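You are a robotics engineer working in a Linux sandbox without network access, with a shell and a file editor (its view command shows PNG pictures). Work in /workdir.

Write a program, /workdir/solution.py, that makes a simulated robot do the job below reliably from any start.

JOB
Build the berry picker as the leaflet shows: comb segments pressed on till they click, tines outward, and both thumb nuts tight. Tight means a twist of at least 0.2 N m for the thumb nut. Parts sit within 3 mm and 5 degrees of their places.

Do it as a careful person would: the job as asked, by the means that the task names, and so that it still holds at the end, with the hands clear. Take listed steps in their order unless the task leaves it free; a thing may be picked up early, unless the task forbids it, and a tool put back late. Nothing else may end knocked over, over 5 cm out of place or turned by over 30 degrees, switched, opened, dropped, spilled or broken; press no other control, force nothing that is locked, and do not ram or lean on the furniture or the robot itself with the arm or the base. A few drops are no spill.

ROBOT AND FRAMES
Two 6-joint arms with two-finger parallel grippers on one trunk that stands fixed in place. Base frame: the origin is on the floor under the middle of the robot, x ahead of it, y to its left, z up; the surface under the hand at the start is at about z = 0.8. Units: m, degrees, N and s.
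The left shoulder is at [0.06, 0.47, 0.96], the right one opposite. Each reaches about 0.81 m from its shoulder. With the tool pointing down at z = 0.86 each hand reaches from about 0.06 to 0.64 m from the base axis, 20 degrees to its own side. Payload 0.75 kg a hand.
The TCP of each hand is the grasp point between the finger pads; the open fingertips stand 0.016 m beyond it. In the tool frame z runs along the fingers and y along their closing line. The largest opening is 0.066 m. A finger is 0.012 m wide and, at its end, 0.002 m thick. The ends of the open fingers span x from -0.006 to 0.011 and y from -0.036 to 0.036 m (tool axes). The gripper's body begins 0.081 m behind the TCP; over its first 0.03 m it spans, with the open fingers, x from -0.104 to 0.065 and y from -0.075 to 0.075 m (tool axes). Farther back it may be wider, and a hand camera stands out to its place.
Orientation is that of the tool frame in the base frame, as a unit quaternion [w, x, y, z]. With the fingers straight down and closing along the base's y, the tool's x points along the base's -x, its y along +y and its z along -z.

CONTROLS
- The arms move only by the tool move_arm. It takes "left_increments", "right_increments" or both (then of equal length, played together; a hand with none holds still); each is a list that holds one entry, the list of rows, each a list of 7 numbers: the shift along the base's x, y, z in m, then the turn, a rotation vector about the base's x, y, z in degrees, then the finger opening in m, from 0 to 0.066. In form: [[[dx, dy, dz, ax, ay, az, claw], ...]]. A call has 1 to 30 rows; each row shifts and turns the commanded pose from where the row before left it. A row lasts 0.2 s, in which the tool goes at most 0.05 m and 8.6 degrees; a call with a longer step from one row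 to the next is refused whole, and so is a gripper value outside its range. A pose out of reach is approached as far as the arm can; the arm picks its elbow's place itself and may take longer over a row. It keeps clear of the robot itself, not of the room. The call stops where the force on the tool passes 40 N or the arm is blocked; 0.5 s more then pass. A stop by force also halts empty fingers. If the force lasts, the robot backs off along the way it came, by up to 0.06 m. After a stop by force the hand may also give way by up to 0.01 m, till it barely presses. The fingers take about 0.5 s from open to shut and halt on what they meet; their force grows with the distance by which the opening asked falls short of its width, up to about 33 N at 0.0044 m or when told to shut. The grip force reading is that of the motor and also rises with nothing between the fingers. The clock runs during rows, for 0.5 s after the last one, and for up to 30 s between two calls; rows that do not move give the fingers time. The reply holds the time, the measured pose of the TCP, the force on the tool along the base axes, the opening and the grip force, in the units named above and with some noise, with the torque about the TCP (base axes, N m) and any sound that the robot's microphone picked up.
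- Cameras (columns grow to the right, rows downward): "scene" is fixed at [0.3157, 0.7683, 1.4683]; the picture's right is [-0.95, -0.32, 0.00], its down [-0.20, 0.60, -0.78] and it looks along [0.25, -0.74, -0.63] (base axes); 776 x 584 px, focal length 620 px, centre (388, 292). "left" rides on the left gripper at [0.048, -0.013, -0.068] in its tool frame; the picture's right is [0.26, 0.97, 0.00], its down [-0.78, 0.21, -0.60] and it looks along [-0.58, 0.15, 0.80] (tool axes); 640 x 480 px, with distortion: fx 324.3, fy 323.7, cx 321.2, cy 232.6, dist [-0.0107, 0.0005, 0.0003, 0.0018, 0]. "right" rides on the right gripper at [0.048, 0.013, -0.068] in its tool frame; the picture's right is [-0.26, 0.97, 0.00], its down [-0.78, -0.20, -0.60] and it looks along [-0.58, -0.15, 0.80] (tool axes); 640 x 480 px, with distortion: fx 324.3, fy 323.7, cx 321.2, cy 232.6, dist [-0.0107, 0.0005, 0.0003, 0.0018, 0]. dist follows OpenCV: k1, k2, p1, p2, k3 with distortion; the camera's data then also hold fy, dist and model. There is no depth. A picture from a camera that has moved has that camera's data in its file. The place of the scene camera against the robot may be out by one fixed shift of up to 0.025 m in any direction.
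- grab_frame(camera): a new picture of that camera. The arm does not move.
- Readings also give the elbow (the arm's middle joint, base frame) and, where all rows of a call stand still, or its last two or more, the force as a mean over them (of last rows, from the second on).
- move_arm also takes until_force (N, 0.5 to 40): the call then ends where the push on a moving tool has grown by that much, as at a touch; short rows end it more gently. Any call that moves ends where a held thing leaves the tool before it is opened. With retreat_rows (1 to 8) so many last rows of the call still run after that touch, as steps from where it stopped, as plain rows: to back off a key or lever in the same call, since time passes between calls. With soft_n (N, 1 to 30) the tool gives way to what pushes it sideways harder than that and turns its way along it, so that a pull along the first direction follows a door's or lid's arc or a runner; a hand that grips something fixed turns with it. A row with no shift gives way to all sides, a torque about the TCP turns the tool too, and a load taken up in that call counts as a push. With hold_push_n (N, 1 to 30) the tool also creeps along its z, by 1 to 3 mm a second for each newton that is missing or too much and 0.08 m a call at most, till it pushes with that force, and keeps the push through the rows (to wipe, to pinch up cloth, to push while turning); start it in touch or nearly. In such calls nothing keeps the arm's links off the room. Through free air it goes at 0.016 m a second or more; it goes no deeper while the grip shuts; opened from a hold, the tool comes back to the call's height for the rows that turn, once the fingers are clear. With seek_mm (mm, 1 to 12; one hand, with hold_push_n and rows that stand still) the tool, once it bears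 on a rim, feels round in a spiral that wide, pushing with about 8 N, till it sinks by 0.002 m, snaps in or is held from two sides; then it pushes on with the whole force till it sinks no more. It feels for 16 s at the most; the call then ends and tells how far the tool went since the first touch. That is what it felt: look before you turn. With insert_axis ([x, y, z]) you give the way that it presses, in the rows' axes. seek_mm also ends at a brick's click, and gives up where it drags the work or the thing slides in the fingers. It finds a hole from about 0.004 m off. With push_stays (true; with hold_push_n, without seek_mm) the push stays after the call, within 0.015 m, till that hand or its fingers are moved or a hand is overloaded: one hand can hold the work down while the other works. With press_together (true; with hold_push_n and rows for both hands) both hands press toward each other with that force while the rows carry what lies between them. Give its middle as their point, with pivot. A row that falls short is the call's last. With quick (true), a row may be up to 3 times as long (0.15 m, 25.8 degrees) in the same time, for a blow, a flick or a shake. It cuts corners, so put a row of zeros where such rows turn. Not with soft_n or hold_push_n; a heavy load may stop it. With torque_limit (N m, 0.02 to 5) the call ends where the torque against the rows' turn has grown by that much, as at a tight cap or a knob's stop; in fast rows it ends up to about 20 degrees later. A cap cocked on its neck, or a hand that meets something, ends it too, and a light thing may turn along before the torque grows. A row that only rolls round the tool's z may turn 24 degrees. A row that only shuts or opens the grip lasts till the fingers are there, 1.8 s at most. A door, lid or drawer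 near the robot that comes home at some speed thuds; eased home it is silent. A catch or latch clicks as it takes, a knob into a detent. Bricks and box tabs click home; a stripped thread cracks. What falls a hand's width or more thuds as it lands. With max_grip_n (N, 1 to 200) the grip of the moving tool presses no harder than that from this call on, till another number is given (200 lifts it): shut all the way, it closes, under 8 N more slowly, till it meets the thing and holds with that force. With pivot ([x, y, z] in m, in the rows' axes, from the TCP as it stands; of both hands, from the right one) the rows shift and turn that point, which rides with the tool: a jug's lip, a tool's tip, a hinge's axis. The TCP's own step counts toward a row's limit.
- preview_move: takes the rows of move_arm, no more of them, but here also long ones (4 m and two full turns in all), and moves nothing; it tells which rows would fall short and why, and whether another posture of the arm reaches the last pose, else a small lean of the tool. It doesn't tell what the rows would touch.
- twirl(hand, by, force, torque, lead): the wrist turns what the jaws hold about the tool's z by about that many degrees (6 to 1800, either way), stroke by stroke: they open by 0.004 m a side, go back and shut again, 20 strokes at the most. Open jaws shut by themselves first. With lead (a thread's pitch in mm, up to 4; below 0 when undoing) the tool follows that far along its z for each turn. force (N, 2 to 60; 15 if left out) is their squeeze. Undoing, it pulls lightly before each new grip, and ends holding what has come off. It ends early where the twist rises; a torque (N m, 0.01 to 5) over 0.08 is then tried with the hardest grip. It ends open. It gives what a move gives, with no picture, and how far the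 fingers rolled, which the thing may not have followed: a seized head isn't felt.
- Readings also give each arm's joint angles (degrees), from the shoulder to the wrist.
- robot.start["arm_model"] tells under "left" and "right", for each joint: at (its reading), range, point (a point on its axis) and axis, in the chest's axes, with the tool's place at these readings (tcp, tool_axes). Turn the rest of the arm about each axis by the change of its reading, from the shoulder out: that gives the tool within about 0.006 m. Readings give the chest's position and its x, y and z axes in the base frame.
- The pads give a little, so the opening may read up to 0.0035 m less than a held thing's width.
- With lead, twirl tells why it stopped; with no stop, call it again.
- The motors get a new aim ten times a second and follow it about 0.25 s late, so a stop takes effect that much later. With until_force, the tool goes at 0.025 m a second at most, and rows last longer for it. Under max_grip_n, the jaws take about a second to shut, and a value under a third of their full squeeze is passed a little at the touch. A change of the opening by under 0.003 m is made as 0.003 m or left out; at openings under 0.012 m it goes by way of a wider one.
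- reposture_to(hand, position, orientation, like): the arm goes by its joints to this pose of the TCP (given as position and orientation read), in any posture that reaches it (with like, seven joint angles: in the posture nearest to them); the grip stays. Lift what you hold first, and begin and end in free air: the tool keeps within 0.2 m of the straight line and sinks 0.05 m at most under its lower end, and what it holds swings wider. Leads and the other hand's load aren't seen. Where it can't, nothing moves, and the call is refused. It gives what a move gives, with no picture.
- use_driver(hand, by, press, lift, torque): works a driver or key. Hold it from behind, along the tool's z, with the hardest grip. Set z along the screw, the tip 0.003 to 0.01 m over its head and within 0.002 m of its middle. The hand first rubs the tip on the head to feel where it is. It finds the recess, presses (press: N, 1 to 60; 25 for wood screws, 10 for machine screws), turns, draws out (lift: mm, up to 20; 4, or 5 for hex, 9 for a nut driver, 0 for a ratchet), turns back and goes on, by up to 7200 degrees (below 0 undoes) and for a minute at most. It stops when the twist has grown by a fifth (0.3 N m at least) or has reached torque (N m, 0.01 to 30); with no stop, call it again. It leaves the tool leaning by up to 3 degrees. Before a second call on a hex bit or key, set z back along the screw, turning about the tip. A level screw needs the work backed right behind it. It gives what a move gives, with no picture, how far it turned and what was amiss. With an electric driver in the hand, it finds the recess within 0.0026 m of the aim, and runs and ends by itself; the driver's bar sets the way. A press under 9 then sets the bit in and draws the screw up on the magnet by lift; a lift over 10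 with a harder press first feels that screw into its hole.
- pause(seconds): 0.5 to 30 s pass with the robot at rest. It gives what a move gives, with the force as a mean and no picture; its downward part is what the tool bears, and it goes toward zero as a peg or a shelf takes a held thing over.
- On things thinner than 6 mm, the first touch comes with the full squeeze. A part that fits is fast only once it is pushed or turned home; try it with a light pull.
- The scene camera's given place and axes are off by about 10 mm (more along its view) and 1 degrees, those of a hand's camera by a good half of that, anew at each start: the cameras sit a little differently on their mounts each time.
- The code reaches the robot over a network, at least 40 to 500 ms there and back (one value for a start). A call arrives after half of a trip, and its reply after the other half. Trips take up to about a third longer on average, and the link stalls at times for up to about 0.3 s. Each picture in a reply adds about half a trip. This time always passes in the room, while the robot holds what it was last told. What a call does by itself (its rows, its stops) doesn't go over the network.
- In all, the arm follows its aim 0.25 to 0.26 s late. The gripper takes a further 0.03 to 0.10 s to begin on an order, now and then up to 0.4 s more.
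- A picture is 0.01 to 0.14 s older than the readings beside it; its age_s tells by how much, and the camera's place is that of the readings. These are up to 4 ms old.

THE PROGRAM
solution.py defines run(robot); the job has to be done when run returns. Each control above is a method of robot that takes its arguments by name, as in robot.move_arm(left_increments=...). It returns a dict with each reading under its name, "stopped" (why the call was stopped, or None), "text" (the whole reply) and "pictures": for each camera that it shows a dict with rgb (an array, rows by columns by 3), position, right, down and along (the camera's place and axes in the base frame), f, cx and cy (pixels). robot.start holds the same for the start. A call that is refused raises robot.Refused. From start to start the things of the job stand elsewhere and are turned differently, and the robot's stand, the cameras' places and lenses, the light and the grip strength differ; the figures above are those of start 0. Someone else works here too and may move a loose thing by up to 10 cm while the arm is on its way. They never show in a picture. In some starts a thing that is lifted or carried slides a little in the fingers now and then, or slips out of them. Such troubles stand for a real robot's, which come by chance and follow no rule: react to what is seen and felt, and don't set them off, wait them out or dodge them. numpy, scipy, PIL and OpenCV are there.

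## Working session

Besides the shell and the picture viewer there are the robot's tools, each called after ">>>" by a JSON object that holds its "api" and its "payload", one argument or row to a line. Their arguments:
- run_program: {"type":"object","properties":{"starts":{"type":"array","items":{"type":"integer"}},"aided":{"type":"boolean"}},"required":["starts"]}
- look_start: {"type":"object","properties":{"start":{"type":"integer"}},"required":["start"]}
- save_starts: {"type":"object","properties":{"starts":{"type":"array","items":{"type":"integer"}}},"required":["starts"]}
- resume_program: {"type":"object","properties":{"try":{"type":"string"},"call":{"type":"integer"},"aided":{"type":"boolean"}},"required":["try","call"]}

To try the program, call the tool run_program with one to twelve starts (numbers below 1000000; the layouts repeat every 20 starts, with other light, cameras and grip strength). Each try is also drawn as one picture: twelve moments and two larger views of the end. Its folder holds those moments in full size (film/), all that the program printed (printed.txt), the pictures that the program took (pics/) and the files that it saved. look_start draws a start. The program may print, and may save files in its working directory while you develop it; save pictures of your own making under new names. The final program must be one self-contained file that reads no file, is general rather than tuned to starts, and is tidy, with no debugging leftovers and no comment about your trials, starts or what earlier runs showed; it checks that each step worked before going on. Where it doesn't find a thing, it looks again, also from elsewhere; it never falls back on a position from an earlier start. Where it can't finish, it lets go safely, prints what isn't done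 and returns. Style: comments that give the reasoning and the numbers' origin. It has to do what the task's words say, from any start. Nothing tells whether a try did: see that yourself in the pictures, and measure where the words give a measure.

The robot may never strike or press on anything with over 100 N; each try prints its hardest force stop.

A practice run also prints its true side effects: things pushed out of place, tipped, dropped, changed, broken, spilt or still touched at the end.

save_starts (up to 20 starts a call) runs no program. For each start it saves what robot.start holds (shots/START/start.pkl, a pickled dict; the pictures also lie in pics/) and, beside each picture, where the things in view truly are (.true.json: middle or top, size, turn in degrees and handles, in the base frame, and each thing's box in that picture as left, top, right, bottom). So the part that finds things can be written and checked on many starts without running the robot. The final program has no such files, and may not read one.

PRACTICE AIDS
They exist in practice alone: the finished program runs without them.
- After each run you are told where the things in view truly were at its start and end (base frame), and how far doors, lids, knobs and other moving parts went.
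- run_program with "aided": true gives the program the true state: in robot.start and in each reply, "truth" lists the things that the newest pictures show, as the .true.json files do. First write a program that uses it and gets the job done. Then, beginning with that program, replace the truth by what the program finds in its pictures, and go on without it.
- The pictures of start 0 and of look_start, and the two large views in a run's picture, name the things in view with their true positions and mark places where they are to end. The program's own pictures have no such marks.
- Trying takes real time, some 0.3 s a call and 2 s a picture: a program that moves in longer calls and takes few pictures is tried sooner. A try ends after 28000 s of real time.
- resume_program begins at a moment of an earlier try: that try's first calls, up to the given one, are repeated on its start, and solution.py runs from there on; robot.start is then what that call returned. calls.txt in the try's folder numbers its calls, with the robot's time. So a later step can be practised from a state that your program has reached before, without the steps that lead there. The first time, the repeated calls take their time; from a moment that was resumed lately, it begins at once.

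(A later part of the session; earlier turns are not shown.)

```bash
cd /workdir; cat src/e_plan.py src/g_bench.py
```

```text
# ---------------------------------------------------------------------------
# Planning: which hand takes a part how, and which way it goes.
# ---------------------------------------------------------------------------
class Part:
    def __init__(self, kind, T):
        self.kind, self.shape, self.T = kind, SHAPES[kind], T
        self.seat = None        # its pose on the floor, once it is built in


# Places to pinch, in mm: the closing axis, the width there, a point midway between the pads,
# how far the fingertips reach past that point, and a price for being off the part's middle.
# The tips stay above a comb's tines and above the bar's underside, where the combs will be.
PINCHES = dict(
    comb=[(X, 22, (0, 0, 12.5), 5, 0), (Y, 17, (0, 0, 9), 5, 0.3)],
    bar=[(X, 19.6, (0, y, 25), 4, (y / 40) ** 2) for y in (-40, -20, 0, 20, 40)],
    side=[(Y, 13, (x, 0, z), 10, ((x - 5) / 45) ** 2) for x, z in ((-45, 43), (-12, 51), (0, 51), (28, 51))],
    back=[(X, 12, (0, y, 51), 10, (y / 35) ** 2) for y in (-30, -15, 0, 15, 30)],
    gate=[(X, 7.8, (0, y, 48), 12, (y / 35) ** 2) for y in (-30, -15, 0, 15, 30)],
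    lid=[(Y, 22, (x, 0, 41.5), 10, (x / 25) ** 2) for x in (-20, 0, 20)],
    nut=[(X, 26, (0, 0, 10), 6, 0)])
ELBOW_LEAST = 29 * DEG      # any straighter, and the elbow no longer follows its aim
TILT_MOST = 50 * DEG        # any more, and the camera or the bracket meets the board
STOPOVER_RISE = 0.03
TRAVEL_HEIGHT = 0.08        # over all that may lie about unseen; the racks' walls end at 68 mm


class Grasp:
    """A way to hold a part: the tool's pose in the part's frame."""

    def __init__(self, axis, width, point, depth, price, lean):
        along = rot(axis * lean * DEG) @ -Z
        turn = np.c_[np.cross(axis, along), axis, along]
        depth -= 4 * abs(np.sin(lean * DEG))   # the tips' edge is 10 mm long, so its corner dips in a lean
        self.T = pose(np.array(point) * MM + along * depth * MM - turn @ TIP, turn)
        self.point, self.width, self.price, self.lean = np.array(point) * MM, width * MM, price, lean
        self.opening = round(self.width + 14 * MM, 3)


@functools.lru_cache(None)
def grasps_of(kind):
    """All grasps in which the hand does not run into the part itself."""
    grasps = [Grasp(side * axis, *rest, lean) for axis, *rest in PINCHES[kind] for side in (-1, 1)
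              for lean in (*range(-45, 46, 5), *range(60, 301, 15))]
    return [g for g in grasps if clearance(make_hand(g.opening), g.T, SHAPES[kind], np.eye(4)) > 1 * MM]


def twins(kind):
    return np.array([pose(turn=rot(Z * 2 * np.pi * i / SYMMETRY[kind])) for i in range(SYMMETRY[kind])])


def strain(arm, tools):
    """How ill a stack of tool poses suits an arm; inf if it cannot take them."""
    q = arm.joints_for(tools)
    tilt = np.arccos(np.clip(-tools[..., 2, 2], -1, 1))
    low = np.array([-100 * DEG, -60 * DEG, ELBOW_LEAST, -100 * DEG, 15 * DEG, -168 * DEG])
    high = np.array([100, 66, 145, 100, 121, 168]) * DEG
    cost = (tilt / (22 * DEG)) ** 2 + (np.maximum(50 * DEG - q[..., 2], 0) / (14 * DEG)) ** 2
    return np.where(((q > low) & (q < high)).all(-1) & (tilt < TILT_MOST), cost, np.inf)


def room(shape, T, parts):
    return min(clearance(shape, T, part.shape, part.T) for part in parts)


def arm_room(arm, q, gap, parts):
    """The least room round the hand and the forearm at joint angles q."""
    tool, elbow, wrist = arm.chain(q + arm.errors[:6], joints=True)
    footing = arm.footing()
    forearm = apply(footing, np.linspace(elbow, wrist, 8))
    tall = [p.shape.distance(apply(inv(p.T), forearm), 0.1) - 35 * MM for p in parts if p.kind == 'surroundings']
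    return min([room(make_hand(gap), footing @ tool, parts), *tall])


class Station:
    """A pose in which a part is picked up or put down, and the straight rise above it."""

    def __init__(self, kind, T, rise, parts):
        self.kind, self.T, self.rise, self.parts = kind, T, rise, parts
        self.known = {}

    def strains(self, arm):
        """For each grasp and each twin pose of the part."""
        tools = (self.T @ twins(self.kind))[None] @ np.array([g.T for g in grasps_of(self.kind)])[:, None]
        return np.maximum(strain(arm, tools), strain(arm, shifted(tools, Z * self.rise)))

    def best(self, arm, grasp, strains):
        """The least cost of a grasp here, tight places counted in, and the part's twin pose for it."""
        if (arm, grasp) not in self.known:
            best = np.inf, None
            for i in np.argsort(strains):
                if strains[i] >= best[0]:
                    break
                T = self.T @ twins(self.kind)[i]
                cost = strains[i] + self.tightness(arm, grasp, T @ grasp.T)
                if cost < best[0]:
                    best = cost, T
            self.known[arm, grasp] = best
        return self.known[arm, grasp]

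    def tightness(self, arm, grasp, tool):
        # The fingertips come near the board and the neighbours by design; the rest of the hand
        # is judged on the way down as well, where it wants more room.
        low = arm_room(arm, arm.joints_for(tool), grasp.opening, self.parts)
        if low < 0.3 * MM:
            return np.inf
        high = min(arm_room(arm, arm.joints_for(shifted(tool, Z * z)), grasp.opening, self.parts)
                   for z in np.linspace(10 * MM, self.rise, 3))
        return np.inf if high < 2.5 * MM else 0.3 * soft(low, 3 * MM, 0) + 2 * soft(high, 9 * MM, 2 * MM)


class Carry:
    """One hand takes a part from one pose to another."""

    def __init__(self, arm, grasp, start, end, cost):
        self.arm, self.grasp, self.start, self.end, self.cost = arm, grasp, start, end, cost


def plan_carry(arms, start, end, limit=np.inf):
    """The cheapest carry from one station to another, or None."""
    grasps, offers, best = grasps_of(start.kind), [], None
    for arm in arms:
        a, b = start.strains(arm), end.strains(arm)
        hopes = a.min(1) + b.min(1) + [g.price for g in grasps]
        offers += [(hopes[i], arm, grasps[i], a[i], b[i]) for i in np.flatnonzero(hopes < limit)]
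    for hope, arm, grasp, a, b in sorted(offers, key=lambda offer: offer[0]):
        if hope >= limit:
            break
        at_end, end_pose = end.best(arm, grasp, b)
        if at_end < limit:
            at_start, start_pose = start.best(arm, grasp, a)
            if at_start + at_end + grasp.price < limit:
                limit = at_start + at_end + grasp.price
                best = Carry(arm, grasp, start_pose, end_pose, limit)
    return best


def varied_grasps(arms, station):
    """For each arm and each lean the cheapest grasp that suits a station, as (cost, arm, grasp)."""
    grasps, found = grasps_of(station.kind), {}
    for arm in arms:
        strains = station.strains(arm)
        hopes = strains.min(1) + [g.price for g in grasps]
        for i in np.argsort(hopes)[:np.isfinite(hopes).sum()]:
            key = arm, *grasps[i].T[:3, 1:3].round(2).ravel()
            if key not in found and grasps[i].lean % 10 == 0:
                cost = station.best(arm, grasps[i], strains[i])[0] + grasps[i].price
                if cost < np.inf:
                    found[key] = cost, arm, grasps[i]
    return list(found.values())


def free_spots(shape, board, parts):
    """Poses all over the board for a part, with the room that each has (seen from above)."""
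    cell, half = 2 * MM, SHAPES['board'].high[:2]
    free = np.ones((2 * half / cell).astype(int), np.uint8)
    for part in parts:
        if part.kind != 'board':
            for corners in part.shape.corners:
                cells = (apply(inv(board) @ part.T, corners)[:, :2] + half) / cell
                cv2.fillConvexPoly(free, cv2.convexHull(np.round(cells[:, ::-1]).astype(np.int32)), 0)
    distance = cv2.distanceTransform(free, cv2.DIST_L2, 5) * cell
    spots = np.array([flat(x, y, 0, yaw) for yaw in np.arange(0, 2 * np.pi, 20 * DEG)
                      for x in np.arange(-0.195, 0.15, 0.015) for y in np.arange(-0.3, 0.31, 0.015)])
    outline = np.unique(np.round(shape.probes[:, :2] / 0.004), axis=0) * 0.004
    points = np.swapaxes(spots[:, :2, :2] @ outline.T, 1, 2) + spots[:, None, :2, 3]
    on_board = (np.abs(points) < half - 4 * MM).all((1, 2))
    cells = ((points[on_board] + half) / cell).astype(int)
    return board @ spots[on_board], distance[cells[..., 0], cells[..., 1]].min(1)


def plan_stopover(arms, start, end, board, keep_off=(), limit=np.inf):
    """A carry to a free spot on the board from which a second carry gets to the end station
    (if there is one). Returns the cost of both and the first carry."""
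    spots, rooms = free_spots(SHAPES[start.kind], board, [*start.parts, *keep_off])
    spots, rooms = spots[rooms > 12 * MM], rooms[rooms > 12 * MM]
    extras = 1.5 * np.linalg.norm(spots[:, :3, 3] - start.T[:3, 3], axis=1) + 1.5 * soft(rooms, 30 * MM, 12 * MM)
    hopes = extras
    for station in (start, end) if end else (start,):
        hopes = hopes + np.min([cost + strain(arm, shifted(spots @ grasp.T, Z * STOPOVER_RISE))
                                for cost, arm, grasp in varied_grasps(arms, station)]
                               + [np.full(len(spots), np.inf)], axis=0)
    best = None
    for tried, i in enumerate(np.argsort(hopes)[:80]):
        if hopes[i] >= limit or (best and tried >= 10):
            break
        stop = Station(start.kind, spots[i], STOPOVER_RISE, start.parts)
        first = plan_carry(arms, start, stop, limit - extras[i])
        second = first and end and plan_carry(arms, stop, end, limit - extras[i] - first.cost)
        if first and (second or not end):
            limit, best = extras[i] + first.cost + (second.cost if end else 0), first
    return limit, best


def raised(arm, q, height):
    """Joint angles with the tool at least that high, drawn in as far as the reach demands."""
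    T = arm.tool_at(q)
    if T[2, 3] >= height:
        return q
    T[2, 3] = height
    inward = unit((apply(arm.footing(), arm.shoulder) - T[:3, 3]) * (1, 1, 0))
    while arm.joints_for(T)[2] < min(q[2], 45 * DEG) - 0.1 * DEG:
        T = shifted(T, inward * 4 * MM)
    return arm.joints_for(T)


def plan_way(arm, goal, parts):
    """Rows of joint angles from where the arm is to the goal, as low as is safe; or None."""
    gap = round(max(arm.gap, arm.grip), 3)
    riders = [(make_hand(gap), np.eye(4))] + ([(arm.load.shape, arm.hold)] if arm.load else [])
    corners = np.vstack([apply(T, shape.hull) for shape, T in riders])

    def room_at(q):
        tool = arm.tool_at(q)
        return min([arm_room(arm, q, gap, parts)] + [room(shape, tool @ T, parts) for shape, T in riders[1:]])

    ends = [(apply(arm.tool_at(q), corners), room_at(q)) for q in (arm.q, goal)]
    for height in (0, *np.arange(0.06, 0.37, 0.025)):
        stops = [arm.q, raised(arm, arm.q, height), raised(arm, goal, height), goal]
        legs = [joint_line(a, b) for a, b in zip(stops, stops[1:]) if a is not b]
        rows = [q for leg in legs for q in leg]
        for q in [q for a, b in zip([arm.q] + rows, rows) for q in np.linspace(a, b, 3)[1:]]:
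            points = apply(arm.tool_at(q), corners)
            aside = [np.linalg.norm((points - there)[:, :2], axis=1).max() for there, _ in ends]
            # Near its ends a way need not have more room than they have.
            wanted = min(12 * MM, *[least - 1 * MM + 0.1 * far for far, (_, least) in zip(aside, ends)])
            if (min(aside) > 60 * MM and points[:, 2].min() < TRAVEL_HEIGHT) or room_at(q) < wanted:
                break
        else:
            # The arm lags a quarter of a second, so it waits at the corners.
            return [q for leg in legs for q in leg + leg[-1:]][:-1]
    return None


# ---------------------------------------------------------------------------
# What is where: keeping track of the parts in the hands' pictures.
# ---------------------------------------------------------------------------
class Trouble(Exception):
    """A step that did not work."""


# Shares of edge points met. A part in its place gives 0.45 to 0.8, in deep shade down to 0.3;
# a wrong place gives 0.2, seldom more.
GOOD_FIT, FAIR_FIT = 0.45, 0.28


class Bench:
    def __init__(self, robot):
        self.robot = robot
        self.arms = [Arm(robot, 'left'), Arm(robot, 'right')]
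        self.floor = Part('floor', np.eye(4))
        self.parts = [self.floor]

    def besides(self, *parts):
        return [p for p in self.parts if p not in parts and all(p is not arm.load for arm in self.arms)]

    def built(self):
        return [p for p in self.parts if p.seat is not None]

    def in_the_way(self, arm, picture, shape, T, leave_out):
        """The things that may hide some of a shape at T (camera's axes), as fit wants them."""
        back = inv(arm.tool_at(picture.q) @ arm.lens())
        things = [(p.shape, back @ p.T) for p in self.besides(*leave_out) if p.kind not in ('board', 'surroundings')]
        if arm.load and arm.load not in leave_out:
            things.append((arm.load.shape, inv(arm.lens()) @ arm.hold))
        middle = apply(T, shape.middle)

        def may_hide(other, U):
            at = apply(U, other.middle)
            share = np.clip(at @ middle / (middle @ middle), 0, 1)
            return np.linalg.norm(at - share * middle) < other.span + share * shape.span
        return [thing for thing in things if may_hide(*thing)]

    def sight(self, arm, picture, shape, T, doubt, leave_out):
        """Fits a shape that is expected at T. Adds to the fit its pose in the work frame: as this
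        arm sees it from here (seen), and with the camera's share of the difference taken off (true)."""
        guess, both = arm.expect(picture.q, T), doubt + arm.doubt_of(picture.q, T)
        found = fit(picture, shape, guess, both, self.in_the_way(arm, picture, shape, guess, leave_out))
        step = between(guess, found.T)
        found.seen, found.true = nudge(T, step), nudge(T, doubt @ np.linalg.solve(both, step))
        return found

    def sight_floor(self, arm, picture, shift=1.5, turn=0.8):
        """Follows the floor, which lies loose, with what is built on it.
        Returns its pose as this arm sees it from here, or None."""
        shape, built, fits = Shape(), self.built(), []
        shape.add(self.floor.shape, np.eye(4))
        for part in built:
            shape.add(part.shape, part.seat)
        shape.done()
        for widen in (1, 4):
            doubt = spread((shift * widen, shift * widen, 0.01), (0.01, 0.01, turn * widen))
            fits.append(self.sight(arm, picture, shape, self.floor.T, doubt, [self.floor, *built]))
            note('floor', fits[-1], between(self.floor.T, fits[-1].seen))
            if fits[-1].score > GOOD_FIT:
                break
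        found = fits[-1] if fits[-1].score > fits[0].score + 0.05 else fits[0]
        if found.score < FAIR_FIT or found.count < 40:
            return None
        self.floor.T = flat(*found.true[:2, 3], 0, yaw_of(found.true))
        for part in built:
            part.T = self.floor.T @ part.seat
        return found.seen

    def sight_loose(self, arm, picture, part, shift=4.0, turn=4.0):
        """Follows a part that lies about. Returns its pose as this arm sees it, or None."""
        found = self.sight(arm, picture, part.shape, part.T, spread((shift, shift, 0.2), (0.2, 0.2, turn)), [part])
        note(part.kind, found, between(part.T, found.seen))
        if found.score < FAIR_FIT:
            return None
        part.T = found.true
        return found.seen

    def sight_load(self, arm, picture):
        """Checks how the part sits between the fingers; tells whether it has been seen there.

        One camera tells little along its line of sight, so the hold found at the picking stands
        until the part has plainly slid down the pads or turned on them."""
        A = adjoint(inv(arm.taken) @ pose(TIP - Z * 4 * MM))
        guess = inv(arm.lens()) @ arm.taken
        kept, slid = (fit(picture, arm.load.shape, guess, A @ doubt @ A.T) for doubt in (
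            spread((0.3, 0.15, 0.3), (0.25, 0.4, 0.25)), spread((1.0, 0.15, 4.0), (0.25, 6.0, 0.25))))
        note('held ' + arm.load.kind, kept, between(guess, kept.T))
        if slid.score > kept.score + 0.05: note('     slid?', slid, between(guess, slid.T))
        if slid.score > max(kept.score + 0.2, GOOD_FIT):
            say('   SLID')
            arm.hold = arm.taken = arm.lens() @ slid.T
        elif kept.score > FAIR_FIT:
            arm.hold = arm.lens() @ kept.T
        return max(kept.score, slid.score) > FAIR_FIT
```

```bash
cd /workdir; cat src/h_act.py w/dev.py w/x1.py w/r3.py w/pv.py w/eng.py
```

```text
# ---------------------------------------------------------------------------
# Picking, carrying and building in.
# ---------------------------------------------------------------------------
RAMP, HOVER = 17 * MM, 5 * MM       # above an entry: where the slide down begins, and its last halt


def arrival(kind):
    """The height above its seat to which a part is carried."""
    return max((CLEAR[kind] + 8) * MM, ENTRIES[kind][0][0] * MM + RAMP)


class Builder(Bench):
    def go(self, arm, q):
        """Takes an arm to joint angles q round all that is known to stand about."""
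        for other in self.arms:
            if other is not arm and np.abs(other.q - other.park).max() > 5 * DEG:
                self.travel(other, other.park)
        self.travel(arm, q)

    def travel(self, arm, q):
        way = plan_way(arm, q, self.besides())
        if way is None:
            raise Trouble('no free way for the %s arm' % arm.name)
        if not arm.follow(way, rest=2):
            raise Trouble('the %s arm was stopped on its way' % arm.name)

    def squeeze(self, arm, opening):
        arm.grip = opening
        arm.send([arm.aim] * 2)

    def pick(self, part, carry):
        arm, grasp = carry.arm, carry.grasp
        twin = inv(part.T) @ carry.start
        arm.grip = OPEN
        tool = carry.start @ grasp.T
        self.go(arm, raised(arm, arm.joints_for(tool), tool[2, 3] + 55 * MM))
        if self.sight_loose(arm, arm.photo(), part) is None:
            raise Trouble('the %s is not where it was' % part.kind)
        arm.grip = grasp.opening
        arm.line(arm.ramp(part.T @ twin @ grasp.T, TIP)(20 * MM), shift=10 * MM, rest=2)
        seen = self.sight_loose(arm, arm.photo(), part, 1.5, 1.5)
        if seen is None:
            raise Trouble('the %s is not where it was' % part.kind)
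        ramp = arm.ramp(seen @ twin @ grasp.T, TIP)
        arm.come_down(ramp, 20 * MM, 7 * MM, step=3 * MM, fresh=True)
        say('   hover', between(ramp(7 * MM), arm.tool) / SC)
        arm.adapt(ramp(7 * MM))
        arm.come_down(ramp, 7 * MM, 0)
        say('   at part', between(ramp(0), arm.tool) / SC)
        self.squeeze(arm, 0.0)
        say('   gap', arm.gap, grasp.width)
        if not -4 * MM < arm.gap - grasp.width < 2 * MM:
            raise Trouble('the fingers missed the %s' % part.kind)
        # The pads have drawn the part into their middle and turned it square to them.
        pads = pose(apply(inv(grasp.T), grasp.point))
        slid = between(pads, inv(arm.tool) @ seen @ twin @ grasp.T @ pads) * (1, 0, 1, 0, 1, 0)
        arm.load = part
        arm.hold = arm.taken = nudge(pads, slid) @ inv(grasp.T @ pads)
        arm.line(shifted(arm.tool, Z * STOPOVER_RISE), shift=6 * MM, rest=2)
        self.sight_load(arm, arm.photo())

    def release(self, arm, grasp, rise):
        part = arm.load
        part.T = arm.tool @ arm.hold
        self.squeeze(arm, round(grasp.width + 9 * MM, 3))
        arm.load = None
        arm.line(shifted(arm.tool, Z * rise), shift=8 * MM)

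    def put_down(self, carry):
        arm, part = carry.arm, carry.arm.load
        self.go(arm, arm.joints_for(shifted(carry.end @ inv(arm.hold), Z * STOPOVER_RISE)))
        self.sight_load(arm, arm.photo())
        tool = carry.end @ inv(arm.hold)
        arm.come_down(arm.ramp(tool, TIP), RAMP, -3 * MM, step=3 * MM, fresh=True)
        say('   put down', between(tool, arm.tool) / SC)
        arm.relax()
        self.release(arm, carry.grasp, 35 * MM)
        part.T = flat(*part.T[:2, 3], 0, yaw_of(part.T))

    def gauge(self, arm, seat):
        """Looks at the held part and the floor together. Returns the tool's pose for the seat."""
        picture = arm.photo()
        if not self.sight_load(arm, picture):
            say('   NOT SEEN in the hand')
        floor = self.sight_floor(arm, picture)
        if floor is None:
            raise Trouble('the floor is not where it was')
        return floor @ seat @ inv(arm.hold)

    def thread(self, arm, seat, entry, points, first):
        """Brings the held part's holes over their pegs, and a few mm down onto them."""
        kind = arm.load.kind
        neighbours = [p.seat[:2, 3] for p in self.built() if p.kind == kind == 'comb']
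        drift = self.floor.T[:2, :2] @ unit(seat[:2, 3] - np.mean(neighbours, 0)) / 4 if neighbours else (0, 0)
        seated = self.gauge(arm, seat) if first else self.floor.T @ seat @ inv(arm.hold)

        def ramp_to(seated, offset):
            middle = apply(arm.hold, points.mean(0))
            return arm.ramp(shifted(seated, Z * entry + offset), middle, drift, 0.03 * DEG if first else 0)

        for attempt in range(8):
            offset = rot(Z * 2.4 * attempt) @ X * 0.35 * MM * np.sqrt(max(attempt - 1, 0))
            for loop in range(3):
                ramp = ramp_to(seated, offset)
                arm.come_down(ramp, RAMP, HOVER, fresh=True)
                if abs(arm.tool[2, 3] - ramp(HOVER)[2, 3]) < 4 * MM:
                    arm.adapt(ramp(HOVER))
                say('   hover', (apply(arm.tool @ arm.hold, points.mean(0)) - apply(ramp(HOVER) @ arm.hold, points.mean(0))) / MM, rotvec(arm.tool @ inv(ramp(HOVER))) / DEG)
                seated = self.gauge(arm, seat)
                ramp = ramp_to(seated, offset)
                miss = apply(arm.tool @ arm.hold, points) - apply(ramp(HOVER) @ arm.hold, points)
                say('   miss', (miss / MM).round(1).tolist())
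                if np.linalg.norm(miss[:, :2], axis=1).max() < 1.3 * MM and miss[:, 2].min() > -2.5 * MM:
                    break
            arm.come_down(ramp, HOVER, -8 * MM, step=1 * MM)
            sunk = apply(ramp(0) @ arm.hold, points) - apply(arm.tool @ arm.hold, points)
            say('   ENTRY', kind, attempt, 'loops', loop + 1, 'sunk', (sunk / MM).round(1).tolist(), arm.reply[arm.name + '_wrist_force'], brief(arm.reply))
            if sunk[:, 2].mean() > 2.8 * MM:
                return seated
        raise Trouble('the %s does not go on' % kind)

    def build_in(self, carry, seat):
        arm, part = carry.arm, carry.arm.load
        self.go(arm, arm.joints_for(shifted(self.floor.T @ seat @ inv(arm.hold), Z * arrival(part.kind))))
        for i, (entry, points) in enumerate(ENTRIES[part.kind]):
            seated = self.thread(arm, seat, entry * MM, np.array(points) * MM, i == 0)
        if part.kind == 'nut':
            checkpoint(self, 'nut on'); raise SystemExit
        above = arm.tool[2, 3] - seated[2, 3]
        arm.come_down(arm.ramp(shifted(seated, Z * above), TIP), 0, -above - 4 * MM, step=3 * MM)
        say('   seat', (arm.tool[:3, 3] - seated[:3, 3]) / MM, arm.reply[arm.name + '_wrist_force'], brief(arm.reply))
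        for force in (8, 12, 16, 20, 24, 28) if part.kind == 'comb' else (5,):
            arm.push(force, apply(arm.hold, carry.grasp.point))
            say('   push', force, (arm.tool[:3, 3] - seated[:3, 3]) / MM, arm.reply[arm.name + '_wrist_force'], brief(arm.reply))
            if 'snap' in arm.reply['text']:
                break
        arm.relax()
        say('   SEATED', part.kind, between(arm.tool @ arm.hold, self.gauge(arm, seat) @ arm.hold) / SC)
        self.release(arm, carry.grasp, 40 * MM)
        part.seat = seat
        part.T = self.floor.T @ seat
        self.sight_floor(arm, arm.photo())

    def carry_to_seat(self, kind, seat):
        """Builds in the handiest part of a kind, by way of a free spot if need be."""
        for _ in range(4):
            best, direct, chosen, carry = np.inf, False, None, None
            for part in [p for p in self.parts if p.kind == kind and p.seat is None]:
                start = Station(kind, part.T, STOPOVER_RISE, self.besides(part))
                end = Station(kind, self.floor.T @ seat, arrival(kind), self.besides(part))
                plan = plan_carry(self.arms, start, end, best)
                if plan:
                    best, direct, chosen, carry = plan.cost, True, part, plan
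                if best > 2.5:
                    cost, plan = plan_stopover(self.arms, start, end, self.board.T, limit=best - 2.5)
                    if plan:
                        best, direct, chosen, carry = cost + 2.5, False, part, plan
            if carry is None:
                raise Trouble('no way to bring a %s to its place' % kind)
            say('carry', kind, carry.arm.name, 'direct' if direct else 'stopover', round(best, 1), 'lean', round(np.arccos(-carry.grasp.T[2, 2]) / DEG), carry.start[:3, 3], carry.end[:3, 3])
            self.pick(chosen, carry)
            if direct:
                return self.build_in(carry, inv(self.floor.T) @ carry.end)
            self.put_down(carry)

# ---------------- development helpers (not in the final program) ----------------
import pickle, os, time
np.set_printoptions(precision=2, suppress=True, linewidth=200)
SC = np.r_[[MM] * 3, [DEG] * 3]
class Tap:
    """logs all calls"""
    def __init__(s, robot):
        s.r = robot; s.start = robot.start; s.Refused = robot.Refused; s.calls = []; s.truth = {}; s.tag = ''
        s.note(robot.start)
    def note(s, r):
        if r.get('truth'): s.truth_now = r['truth']
    def __getattr__(s, name):
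        f = getattr(s.r, name)
        def g(**kw):
            r = f(**kw); s.note(r)
            s.calls.append(dict(name=name, kw=kw, tag=s.tag, r={k: ({c: {a: b for a, b in p.items() if a != 'rgb'} for c, p in v.items()} if k == 'pictures' else v) for k, v in r.items()}))
            return r
        return g
def true_pose(t):
    n = t['name']; T = flat(*t['centre'], (t['yaw'] + 90) * DEG)
    off = {'picker floor': (0, 0, -47), 'comb segment': (38.5, 0, -9), 'clamp bar': (0, 0, -14), 'picker side': (0, 0, -31), 'picker back': (0, 0, -31),
           'berry gate': (0, 0, -26), 'handle plate': (0, 0, -26), 'thumb nut': (0, 0, -8)}.get(n, (0, 0, -9))
    return T @ pose(np.array(off) * MM)
def truths(tr, name): return [true_pose(t) for t in tr if t['name'] == name]
def brief(r):
    return ' | '.join(l for l in r['text'].split('\n') if not any(k in l for k in ('_position', '_orientation', '_moment', 'joint angles', '_elbow', 'chest ', 'joints allow', '_gripper_force', '_finger_gap', '_wrist_force', '_mean force')))
KIND={'comb segment':'comb','clamp bar':'bar','picker side':'side','picker back':'back','berry gate':'gate','handle plate':'lid','thumb nut':'nut','picker floor':'floor'}
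def say(*a): print(*a)
def note(name, f, step): print('   fit %s %.2f n%d' % (name, f.score, f.count), (step / SC).round(1))
PICS = []
_photo = Arm.photo
def _p(s):
    p = _photo(s); b = BENCH[0]
    d = dict(p.__dict__); d.update(rgb=cv2.imencode('.png', p.rgb.astype(np.uint8), [cv2.IMWRITE_PNG_COMPRESSION, 1])[1], smooth=None, free=np.packbits(p.free), arm=s.name, tool=s.tool_at(p.q), lens=s.lens(), call=len(s.robot.calls) + CALL0[0],
        hold=(s.load.kind, s.hold) if s.load else None, parts=[(x.kind, x.T, x.seat) for x in b.parts if x is not s.load], truth=getattr(s.robot, 'truth_now', None))
    with open('pics.pkl', 'ab') as f: pickle.dump(d, f)
    PICS.append(1); print('  [pic %d call %d]' % (len(PICS) - 1, d['call']))
    return p
Arm.photo = _p
BENCH = [None]; CALL0 = [0]
def checkpoint(b, tag=''):
    n = len(b.robot.calls) + CALL0[0]
    st = dict(n=n, arms=[{k: v for k, v in a.__dict__.items() if k not in ('robot', 'load')} for a in b.arms], load=[b.parts.index(a.load) if a.load else None for a in b.arms],
              parts=[{k: v for k, v in p.__dict__.items() if k != 'shape'} for p in b.parts], extra={k: v for k, v in b.__dict__.items() if k not in ('robot', 'arms', 'parts', 'floor', 'board')})
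    pickle.dump(st, open('ck_%d.pkl' % n, 'wb')); print('CHECKPOINT', n, tag, 'cpu %.0f' % time.process_time(), 't', b.arms[0].reply['time_s'], b.arms[1].reply['time_s'])
def restore(cls, robot, path):
    st = pickle.load(open('/workdir/runs/' + path, 'rb')); b = cls.__new__(cls); b.robot = robot; b.parts = []; b.arms = []; CALL0[0] = st['n']
    for d in st['parts']:
        p = Part(d['kind'], d['T']); p.__dict__.update(d); b.parts.append(p)
    for d, l in zip(st['arms'], st['load']):
        a = Arm.__new__(Arm); a.__dict__.update(d); a.robot = robot; a.load = None if l is None else b.parts[l]; b.arms.append(a)
    b.floor = b.parts[0]; b.board = [p for p in b.parts if p.kind == 'board'][0]; b.__dict__.update(st['extra']); BENCH[0] = b
    return b
def true_layout(b, i):
    import json
    T = {}
    for c in ['scene', 'left', 'right']:
        for t in json.load(open(f'/workdir/shots/{i}/pics/000_{c}.true.json'))['things']: T[(t['name'], tuple(t['centre']))] = t
    F = truths(T.values(), 'picker floor')[0]; b.F = F
    b.parts += [Part(KIND[t['name']], inv(F) @ true_pose(t)) for t in T.values() if t['name'] in KIND and t['name'] != 'picker floor']
    b.board = Part('board', flat(.02, 0, 0))
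    b.parts += [b.board, Part('surroundings', flat(.02, 0, 0)), Part('side_rack', flat(.09, .25, 0)), Part('back_rack', flat(.105, -.25, 0))]
    return F
def report(b):
    tr = getattr(b.robot, 'truth_now', [])
    F = truths(tr, 'picker floor')
    if F: print('TRUTH floor', between(b.F, F[0])[[0, 1, 5]] / SC[[0, 1, 5]], [(KIND[t['name']], *(between(F[0], true_pose(t))[[0, 1, 2]] / MM).round(1).tolist(), round(yaw_of(inv(F[0]) @ true_pose(t)) / DEG), t['tilt']) for t in tr if t['name'] in KIND and t['name'] != 'picker floor' and np.abs(between(F[0], true_pose(t))[:2]).max() < .08])

def quiet(f):
    """the tool's reply shows the tail of the prints, so they go to a file of their own"""
    def run(robot):
        import sys, traceback
        out = sys.stdout; sys.stdout = open('log.txt', 'w', buffering=1)
        try: f(robot)
        except Exception: traceback.print_exc(file=sys.stdout)
        finally:
            sys.stdout = out; print(''.join(open('log.txt').readlines()[-3:])[-500:])
    return run

def aim_cam(arm, target, yaw, dist, up=0.45, lim=0.57):
    """tool pose that shows target above the picture centre, leaning as reach needs"""
    lens = arm.lens(); d = unit(lens[:3, :3] @ np.array([0, -up, 1.0]))
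    sh = apply(arm.footing(), arm.shoulder); az = np.arctan2(*(target - sh)[1::-1])
    for t in range(0, 60):
        R = rot(Z * az) @ rot(-Y * t * DEG) @ rot(Z * (yaw - az)) @ DOWN
        T = pose(target - R @ (d * dist + lens[:3, 3]), R)
        if np.linalg.norm(T[:3, 3] - HAND * R[:, 2] - sh) < lim: break
    return T

def calibrate(arm, robot, PICS):
    I = np.eye(4)
    for k, (yaw, dist) in enumerate([(0, .30), (0, .25), (45, .24), (95, .25), (-40, .26), (-85, .27), (0, .23)]):
        T = aim_cam(arm, np.array([0, 0, .02]), arm.sign * yaw * DEG, dist, lim=.57 - .02 * (k % 3))
        arm.grip = OPEN if k % 2 == 0 else .04
        arm.follow(joint_line(arm.q, arm.joints_for(T)), rest=2)
        p = arm.photo(); PICS.append(p); p.free[:] = True
        f = fit(p, make_blades(p.gap), arm.expect(None, I), arm.doubt_of(None, I))
        f = fit(p, make_blades(p.gap), f.T, arm.doubt_of(None, I) * .1 + ARM_NOISE)
        if f.score > .4: arm.learn(None, I, f)
        arm.mask_fingers(p)
        C = arm.doubt_of(p.q, I); G = arm.expect(p.q, I)
        g = fit(p, SHAPES['floor'], G, C)
        if k < 2:
            rng = np.random.default_rng(0)
            gs = [fit(p, SHAPES['floor'], nudge(G, np.linalg.cholesky(C) @ rng.normal(size=6) * .8), C * .4) for _ in range(12)]
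            g = max(gs + [g], key=lambda f: f.score)
            g = fit(p, SHAPES['floor'], g.T, C * .1)
        print(arm.name, k, 'blades %.2f floor %.2f' % (f.score, g.score), g.count, between(G, g.T) / SC)
        if g.score > .45: arm.learn(p.q, I, g)
    print(arm.errors / np.r_[[DEG] * 6, SC, SC]); print(np.sqrt(np.diag(arm.doubt)) / np.r_[[DEG] * 6, SC, SC])

@quiet
def run(robot):
    robot = Tap(robot); b = BENCH[0] = Builder(robot)
    F = true_layout(b, int(os.getcwd().split('start')[-1]) % 20)
    for a in b.arms:
        a.park = a.solve(pose((.22, -a.sign * .33, 1.12), DOWN)); a.anchor(a.park); a.base = inv(F)
    for a in b.arms:
        calibrate(a, robot, [])
        if a.name == 'left': a.follow(joint_line(a.q, a.park))
    checkpoint(b)
    go_on(b)

def go_on(b):
    try:
        for kind, seats in SEATS.items():
            for seat in seats[::-1] if kind == 'comb' else seats:
                seat = pose(np.array(seat) * MM)
                if any(p.kind == kind and np.allclose(p.seat[:3, 3], seat[:3, 3]) for p in b.built()): continue
                b.carry_to_seat(kind, seat); report(b); checkpoint(b, kind)
    except (SystemExit, Trouble) as e: print('END', e)
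# usage: pv.py RUN idx,idx [crop|full] : pictures of a run with the believed models drawn in
from eng import *
import sys
def load(run):
    out=[]
    with open(f'/workdir/runs/{run}/pics.pkl','rb') as f:
        while True:
            try: out.append(pickle.load(f))
            except EOFError: return out
def pic(d):
    p=Picture.__new__(Picture);p.__dict__=dict(d);p.rgb=cv2.imdecode(d['rgb'],1).astype(np.float32);p.smooth=cv2.GaussianBlur(p.rgb,(0,0),.6)
    p.free=np.unpackbits(d['free'])[:p.rgb[...,0].size].reshape(p.rgb.shape[:2])>0
    p.cam=d['tool']@d['lens'];return p
def items(p):
    it=[(SHAPES[p.hold[0]],inv(p.lens)@p.hold[1])] if p.hold else []
    return it+[(SHAPES[k],inv(p.cam)@T) for k,T,s in p.parts if k not in('surroundings',)]
if __name__=='__main__':
    D=load(sys.argv[1]);mode=sys.argv[3] if len(sys.argv)>3 else 'full';out=[]
    for i in map(int,sys.argv[2].split(',')):
        p=pic(D[i]);p.rgb=(p.rgb/255)**.7*255
        sc=2 if 'crop' in mode else 1
        im=draw(p,[] if 'raw' in mode else items(p),sc)
        if 'crop' in mode: im=im[200:680,320:960]
        im=im.copy();cv2.putText(im,str(i),(5,470),0,.8,(0,255,255),2);out.append(im)
    mont(out,2 if len(out) in(2,4) else min(3,len(out)))
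import glob,os,pickle
for f in sorted(glob.glob('/workdir/src/[a-x]_*.py')): exec(compile(open(f).read(),f,'exec'))
np.set_printoptions(precision=2,suppress=True,linewidth=200)
def draw(pic,items,scale=2,crop=None,img=None):
    im=cv2.resize(pic.rgb[:,:,::-1].astype(np.uint8),None,fx=scale,fy=scale,interpolation=cv2.INTER_CUBIC)
    allp=[]
    for k,(sh,T) in enumerate(items):
        keep,pts,px,n,rim=visible_edges(pic,sh,T,[x for j,x in enumerate(items) if j!=k])
        allp.append(px)
        for p,nn,r in zip(px,n,rim):
            q=(p+0.5)*scale-0.5;t=nn[::-1]*(1,-1)*2
            cv2.line(im,tuple(((q-t)*16).astype(int)),tuple(((q+t)*16).astype(int)),(255,255,0) if r else (255,0,255),1,cv2.LINE_AA,4)
    if crop is not None:
        allp=np.vstack(allp[:1]); c=(allp.min(0)+allp.max(0))/2*scale if len(allp) else np.array([320,240])*scale
        x=int(np.clip(c[0]-crop[0]/2,0,im.shape[1]-crop[0]));y=int(np.clip(c[1]-crop[1]/2,0,im.shape[0]-crop[1]))
        im=im[y:y+crop[1],x:x+crop[0]]
    return im
def mont(a,n=3,name='/workdir/w/a.png'):
    a=list(a)
    while len(a)%n: a.append(a[0]*0)
    cv2.imwrite(name,np.vstack([np.hstack(a[i:i+n]) for i in range(0,len(a),n)]))
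```

```bash
cd /workdir; ls runs/011_start7 | head -30; wc runs/011_start7/log.txt; cut -c1-220 runs/011_start7/log.txt | tail -120
```

```text
calls.txt
ck_107.pkl
ck_135.pkl
ck_31.pkl
ck_84.pkl
film
film.png
log.txt
pics
pics.pkl
printed.txt
solution.py
  335  3046 16485 runs/011_start7/log.txt
  [pic 53 call 150]
   fit held comb 0.42 n135 [-0.1 -0.5  0.1  0.1 -0.  -0. ]
   fit floor 0.53 n247 [ 0.5 -0.9  1.6  0.1 -0.  -0. ]
   miss [[1.2, -2.7, 0.6], [1.2, -2.8, 0.7]]
   hover [ 0.88 -1.42 -0.25] [-0.21 -0.09 -0.13]
  [pic 54 call 152]
   fit held comb 0.42 n135 [-0.1 -0.5  0.1  0.  -0.1  0. ]
   fit floor 0.52 n238 [ 0.5 -0.8  1.2  0.1 -0.1 -0. ]
   miss [[1.0, -1.5, 0.1], [1.0, -1.5, 0.1]]
   hover [ 0.1  -0.65 -1.33] [-0.07  0.06  0.16]
  [pic 55 call 154]
   fit held comb 0.42 n135 [-0.1 -0.5  0.1  0.1 -0.1 -0. ]
   fit floor 0.53 n221 [ 0.4 -0.5  1.4  0.1 -0.   0. ]
   miss [[0.1, -0.8, -1.6], [0.1, -0.8, -1.6]]
   ENTRY comb 0 loops 3 sunk [[-0.3, 0.5, 1.9], [-0.3, 0.5, 1.8]] [6.8, -12.8, 4.0] time_s: 310.6
   hover [ 0.38 -0.42 -0.64] [ 0.15 -0.13 -0.17]
  [pic 56 call 157]
   fit held comb 0.45 n135 [-0.1 -0.5  0.1  0.1 -0.  -0. ]
   fit floor 0.52 n220 [ 0.3 -1.1  1.2  0.1 -0.  -0. ]
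   miss [[0.6, -0.2, -0.5], [0.6, -0.3, -0.5]]
   ENTRY comb 1 loops 1 sunk [[-0.1, 0.8, 1.8], [-0.1, 0.8, 1.9]] [7.5, -13.0, 2.0] time_s: 318.7
   hover [ 0.53 -1.33  0.83] [ 0.04 -0.28 -0.19]
  [pic 57 call 160]
   fit held comb 0.42 n135 [-0.1 -0.5  0.1  0.1 -0.  -0. ]
   fit floor 0.54 n233 [ 0.3 -1.   1.4  0.1 -0.  -0.1]
   miss [[0.7, -1.3, 0.6], [0.7, -1.4, 0.7]]
   hover [ 0.04 -1.98  1.16] [-0.25 -0.03 -0.23]
  [pic 58 call 162]
   fit held comb 0.43 n135 [-0.1 -0.5  0.1  0.1 -0.  -0. ]
   fit floor 0.52 n225 [ 0.5 -1.1  1.3  0.1 -0.   0. ]
   miss [[0.0, -1.8, 1.3], [0.0, -1.9, 1.3]]
   hover [ 1.42 -2.8   2.85] [-0.5  -0.11  0.13]
  [pic 59 call 164]
   fit held comb 0.43 n135 [-0.1 -0.5  0.1  0.1 -0.  -0. ]
   fit floor 0.50 n243 [ 0.6 -1.1  1.4  0.1 -0.  -0. ]
   miss [[1.3, -2.7, 2.7], [1.3, -2.6, 2.7]]
   ENTRY comb 2 loops 3 sunk [[-1.6, 3.2, 1.0], [-1.6, 3.1, 0.8]] [7.9, -13.7, 2.2] time_s: 334.1
   hover [ 1.2  -2.92  3.45] [-0.31 -0.24 -0.1 ]
  [pic 60 call 167]
   fit held comb 0.40 n135 [-0.1 -0.5  0.1  0.1 -0.  -0. ]
   fit      slid? 0.46 n135 [ 0.1 -0.7  0.8  0.5 -0.1  0. ]
   fit floor 0.51 n237 [ 0.4 -0.8  1.1  0.1 -0.1  0. ]
   miss [[1.3, -3.0, 3.7], [1.3, -3.1, 3.8]]
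   hover [ 1.2  -2.84  3.52] [-0.16 -0.35  0.15]
  [pic 61 call 169]
   fit held comb 0.42 n135 [-0.1 -0.4  0.1  0.1 -0.  -0. ]
   fit floor 0.53 n235 [ 0.5 -0.6  1.5  0.1 -0.  -0. ]
   miss [[1.1, -2.9, 3.1], [1.1, -2.9, 3.2]]
   hover [ 0.42 -3.66  3.42] [-0.52 -0.22  0.05]
  [pic 62 call 171]
   fit held comb 0.43 n135 [-0.1 -0.5  0.1  0.1 -0.  -0. ]
   fit floor 0.50 n234 [ 0.6 -1.1  1.5  0.1 -0.   0. ]
   miss [[0.4, -3.4, 3.3], [0.4, -3.4, 3.4]]
   ENTRY comb 3 loops 3 sunk [[-1.4, 4.0, -0.5], [-1.4, 4.0, -0.6]] [7.4, -12.5, -0.8] time_s: 349.4
   hover [ 0.54 -3.29  4.38] [-0.41 -0.14 -0.23]
  [pic 63 call 174]
   fit held comb 0.45 n135 [-0.1 -0.5  0.1  0.1 -0.  -0.1]
   fit floor 0.50 n230 [ 0.6 -0.8  1.4  0.1  0.   0. ]
   miss [[0.5, -3.4, 4.4], [0.5, -3.5, 4.5]]
   hover [ 0.69 -3.67  3.92] [-0.47 -0.43 -0.55]
  [pic 64 call 176]
   fit held comb 0.42 n135 [-0.1 -0.5  0.1  0.  -0.  -0. ]
   fit floor 0.51 n234 [ 0.6 -1.2  1.5  0.1 -0.  -0.1]
   miss [[0.7, -3.6, 3.8], [0.6, -3.7, 4.0]]
   hover [ 0.66 -3.85  3.5 ] [-0.27 -0.19 -0.06]
  [pic 65 call 178]
   fit held comb 0.45 n135 [-0.1 -0.4  0.1  0.2 -0.  -0.1]
   fit floor 0.52 n230 [ 0.2 -0.9  1.3  0.1  0.   0.1]
   miss [[1.0, -3.8, 3.6], [1.0, -4.0, 3.6]]
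   ENTRY comb 4 loops 3 sunk [[-0.6, 5.0, -0.9], [-0.6, 5.2, -1.0]] [8.1, -14.3, -0.9] time_s: 364.7
   hover [ 1.19 -3.89  5.74] [-0.49 -0.34 -0.14]
  [pic 66 call 181]
   fit held comb 0.42 n135 [-0.1 -0.4  0.1  0.2 -0.  -0. ]
   fit floor 0.52 n246 [ 0.7 -1.1  1.2  0.1 -0.  -0.1]
   miss [[1.0, -3.8, 5.8], [1.0, -3.8, 5.9]]
   hover [ 1.57 -5.02  6.7 ] [-0.68 -0.29 -0.18]
  [pic 67 call 183]
   fit held comb 0.41 n135 [-0.1 -0.4  0.1  0.2 -0.  -0.1]
   fit floor 0.53 n254 [ 0.5 -0.9  1.3  0.1 -0.  -0. ]
   miss [[1.6, -4.9, 6.6], [1.6, -5.0, 6.7]]
   hover [ 0.93 -4.53  5.85] [-0.67 -0.11  0.01]
  [pic 68 call 185]
   fit held comb 0.42 n135 [-0.1 -0.5  0.1  0.2 -0.  -0.1]
   fit floor 0.52 n245 [ 0.6 -1.   1.3  0.1 -0.1  0. ]
   miss [[0.9, -4.4, 5.9], [0.9, -4.4, 5.9]]
   ENTRY comb 5 loops 3 sunk [[-1.9, 5.8, -4.3], [-1.9, 5.8, -4.5]] [5.9, -11.0, 0.1] time_s: 379.7
   hover [ 0.87 -5.41  7.09] [-0.59 -0.19 -0.23]
  [pic 69 call 188]
   fit held comb 0.43 n135 [-0.1 -0.4  0.1  0.1 -0.  -0.1]
   fit floor 0.52 n236 [ 0.3 -0.5  1.2  0.1 -0.   0.1]
   miss [[1.1, -5.6, 7.0], [1.1, -5.7, 7.1]]
   hover [ 1.36 -5.67  8.18] [-0.61 -0.22 -0.28]
  [pic 70 call 190]
   fit held comb 0.44 n135 [-0.2 -0.4  0.1  0.3  0.1 -0.3]
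   fit floor 0.50 n236 [ 0.6 -1.   1.4  0.1 -0.  -0.1]
   miss [[1.1, -5.4, 8.0], [1.1, -5.6, 8.0]]
   hover [ 1.29 -5.37  5.22] [-0.62 -0.12 -0.07]
  [pic 71 call 192]
   fit held comb 0.40 n135 [-0.1 -0.5  0.1  0.1 -0.  -0.1]
   fit      slid? 0.48 n135 [ 0.1 -0.8  0.9  0.3 -0.   0. ]
   fit floor 0.52 n237 [ 0.6 -0.9  1.4  0.1 -0.   0. ]
   miss [[1.4, -5.4, 5.3], [1.4, -5.4, 5.4]]
   ENTRY comb 6 loops 3 sunk [[-1.4, 6.2, -4.3], [-1.4, 6.4, -4.5]] [5.8, -10.2, 0.0] time_s: 394.4
   hover [ 1.63 -6.54  7.35] [-0.43 -0.3  -0.08]
  [pic 72 call 195]
   fit held comb 0.44 n135 [-0.1 -0.5  0.1  0.1  0.  -0.1]
   fit floor 0.49 n246 [ 0.4 -0.9  1.5  0.1 -0.  -0. ]
   miss [[1.7, -6.5, 7.2], [1.7, -6.5, 7.3]]
   hover [ 1.64 -5.96  6.46] [-0.47 -0.17 -0.26]
  [pic 73 call 197]
   fit held comb 0.45 n135 [-0.1 -0.5  0.1  0.1 -0.  -0. ]
   fit floor 0.50 n246 [ 0.8 -0.9  1.4  0.1 -0.   0. ]
   miss [[1.5, -5.9, 6.5], [1.5, -6.0, 6.6]]
   hover [ 1.65 -5.09  5.53] [-0.31 -0.24 -0.35]
  [pic 74 call 199]
   fit held comb 0.42 n135 [-0.1 -0.5  0.1  0.1 -0.  -0. ]
   fit floor 0.52 n250 [ 0.3 -0.5  1.4  0.2 -0.1 -0. ]
   miss [[1.9, -5.3, 5.5], [1.9, -5.5, 5.6]]
   ENTRY comb 7 loops 3 sunk [[-1.7, 6.6, -1.6], [-1.7, 6.8, -1.7]] [6.7, -12.2, 0.7] time_s: 409.6
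END the comb does not go on
```

```bash
cd /workdir; sed -n 135,200p runs/011_start7/calls.txt | cut -c1-200; grep -n "carry\|CHECK\|TRUTH\|ENTRY\|SEATED" runs/011_start7/log.txt | cut -c1-260
```

```text
135 264.2 s grab_frame
136 271.7 s move_arm
137 274.6 s move_arm
138 274.7 s grab_frame
139 276.7 s move_arm
140 276.9 s grab_frame
141 279.6 s move_arm
142 281.7 s move_arm
143 282.9 s move_arm
144 285.2 s move_arm
145 285.3 s grab_frame
146 292.2 s move_arm
147 295.3 s move_arm
148 295.4 s grab_frame
149 298.7 s move_arm
150 298.8 s grab_frame
151 302.3 s move_arm
152 302.5 s grab_frame
153 306.1 s move_arm
154 306.3 s grab_frame
155 310.6 s move_arm
156 314.2 s move_arm
157 314.4 s grab_frame
158 318.7 s move_arm
159 322.3 s move_arm
160 322.5 s grab_frame
161 326.0 s move_arm
162 326.1 s grab_frame
163 329.6 s move_arm
164 329.8 s grab_frame
165 334.1 s move_arm
166 337.7 s move_arm
167 337.9 s grab_frame
168 341.4 s move_arm
169 341.5 s grab_frame
170 344.9 s move_arm
171 345.1 s grab_frame
172 349.4 s move_arm
173 352.9 s move_arm
174 353.0 s grab_frame
175 356.6 s move_arm
176 356.7 s grab_frame
177 360.2 s move_arm
178 360.4 s grab_frame
179 364.7 s move_arm
180 368.2 s move_arm
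181 368.3 s grab_frame
182 371.8 s move_arm
183 371.9 s grab_frame
184 375.2 s move_arm
185 375.4 s grab_frame
186 379.7 s move_arm
187 383.1 s move_arm
188 383.3 s grab_frame
189 386.6 s move_arm
190 386.7 s grab_frame
191 390.0 s move_arm
192 390.1 s grab_frame
193 394.4 s move_arm
194 397.8 s move_arm
195 398.0 s grab_frame
196 401.5 s move_arm
197 401.6 s grab_frame
198 405.1 s move_arm
199 405.3 s grab_frame
200 409.6 s move_arm
33:CHECKPOINT 31  cpu 7 t 32.6 57.4
34:carry comb left direct 0.0 lean 0 [0.02 0.16 0.  ] [-0.05  0.04  0.01]
52:   ENTRY comb 0 loops 1 sunk [[-0.6, 0.4, 2.4], [-0.6, 0.4, 2.3]] [-1.3, 0.5, 8.5] time_s: 94.9
63:   ENTRY comb 1 loops 2 sunk [[-0.2, 0.8, 2.8], [-0.2, 0.7, 2.7]] [1.2, -2.0, 7.2] time_s: 106.7
79:   ENTRY comb 2 loops 3 sunk [[-0.4, 1.4, -0.3], [-0.4, 1.5, -0.3]] [2.0, -2.7, 12.3] time_s: 122.3
90:   ENTRY comb 3 loops 2 sunk [[-0.4, 0.4, 0.9], [-0.4, 0.3, 0.9]] [-1.0, -0.8, 9.0] time_s: 133.7
101:   ENTRY comb 4 loops 2 sunk [[-0.5, 0.2, 2.6], [-0.5, 0.2, 2.6]] [0.5, 0.2, 7.4] time_s: 145.3
117:   ENTRY comb 5 loops 3 sunk [[0.3, 0.1, 2.9], [0.3, 0.1, 2.9]] [0.3, -0.7, 8.9] time_s: 160.4
124:   SEATED comb [ 0.13 -0.18 -0.69  0.43 -0.08 -0.02]
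127:TRUTH floor [-2.  3. -1.] [('comb', -53.3, 45.4, 10.0, 0, 1)]
128:CHECKPOINT 84 comb cpu 10 t 170.6 62.4
129:carry comb left direct 0.7 lean 0 [-0.1   0.21  0.  ] [-0.06  0.03  0.01]
148:   ENTRY comb 0 loops 1 sunk [[-0.5, 0.5, 4.7], [-0.5, 0.4, 4.8]] [4.5, -7.3, 9.3] time_s: 198.0
157:   SEATED comb [-0.18  0.15  0.01  0.54 -0.35 -0.17]
160:TRUTH floor [-2.  3. -1.] [('comb', -53.3, 45.4, 10.0, 0, 1), ('comb', -54.0, 27.4, 10.0, 0, 1)]
161:CHECKPOINT 107 comb cpu 12 t 209.9 62.4
162:carry comb left direct 0.7 lean 0 [-0.16  0.32  0.  ] [-0.06  0.01  0.01]
190:   ENTRY comb 0 loops 3 sunk [[-0.2, 0.2, 4.2], [-0.2, 0.3, 4.2]] [1.6, -3.0, 8.3] time_s: 253.8
197:   SEATED comb [-0.28  0.2  -0.22  0.65  0.49  0.4 ]
200:TRUTH floor [-2.  3. -2.] [('comb', -53.9, 9.5, 10.0, 1, 1), ('comb', -54.1, 44.8, 10.0, 0, 0), ('comb', -54.5, 26.8, 10.0, 0, 0)]
201:CHECKPOINT 135 comb cpu 14 t 264.1 62.4
202:carry comb left direct 0.7 lean 0 [-0.05  0.28  0.  ] [-0.06 -0.    0.01]
230:   ENTRY comb 0 loops 3 sunk [[-0.3, 0.5, 1.9], [-0.3, 0.5, 1.8]] [6.8, -12.8, 4.0] time_s: 310.6
236:   ENTRY comb 1 loops 1 sunk [[-0.1, 0.8, 1.8], [-0.1, 0.8, 1.9]] [7.5, -13.0, 2.0] time_s: 318.7
252:   ENTRY comb 2 loops 3 sunk [[-1.6, 3.2, 1.0], [-1.6, 3.1, 0.8]] [7.9, -13.7, 2.2] time_s: 334.1
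269:   ENTRY comb 3 loops 3 sunk [[-1.4, 4.0, -0.5], [-1.4, 4.0, -0.6]] [7.4, -12.5, -0.8] time_s: 349.4
285:   ENTRY comb 4 loops 3 sunk [[-0.6, 5.0, -0.9], [-0.6, 5.2, -1.0]] [8.1, -14.3, -0.9] time_s: 364.7
301:   ENTRY comb 5 loops 3 sunk [[-1.9, 5.8, -4.3], [-1.9, 5.8, -4.5]] [5.9, -11.0, 0.1] time_s: 379.7
318:   ENTRY comb 6 loops 3 sunk [[-1.4, 6.2, -4.3], [-1.4, 6.4, -4.5]] [5.8, -10.2, 0.0] time_s: 394.4
334:   ENTRY comb 7 loops 3 sunk [[-1.7, 6.6, -1.6], [-1.7, 6.8, -1.7]] [6.7, -12.2, 0.7] time_s: 409.6
```

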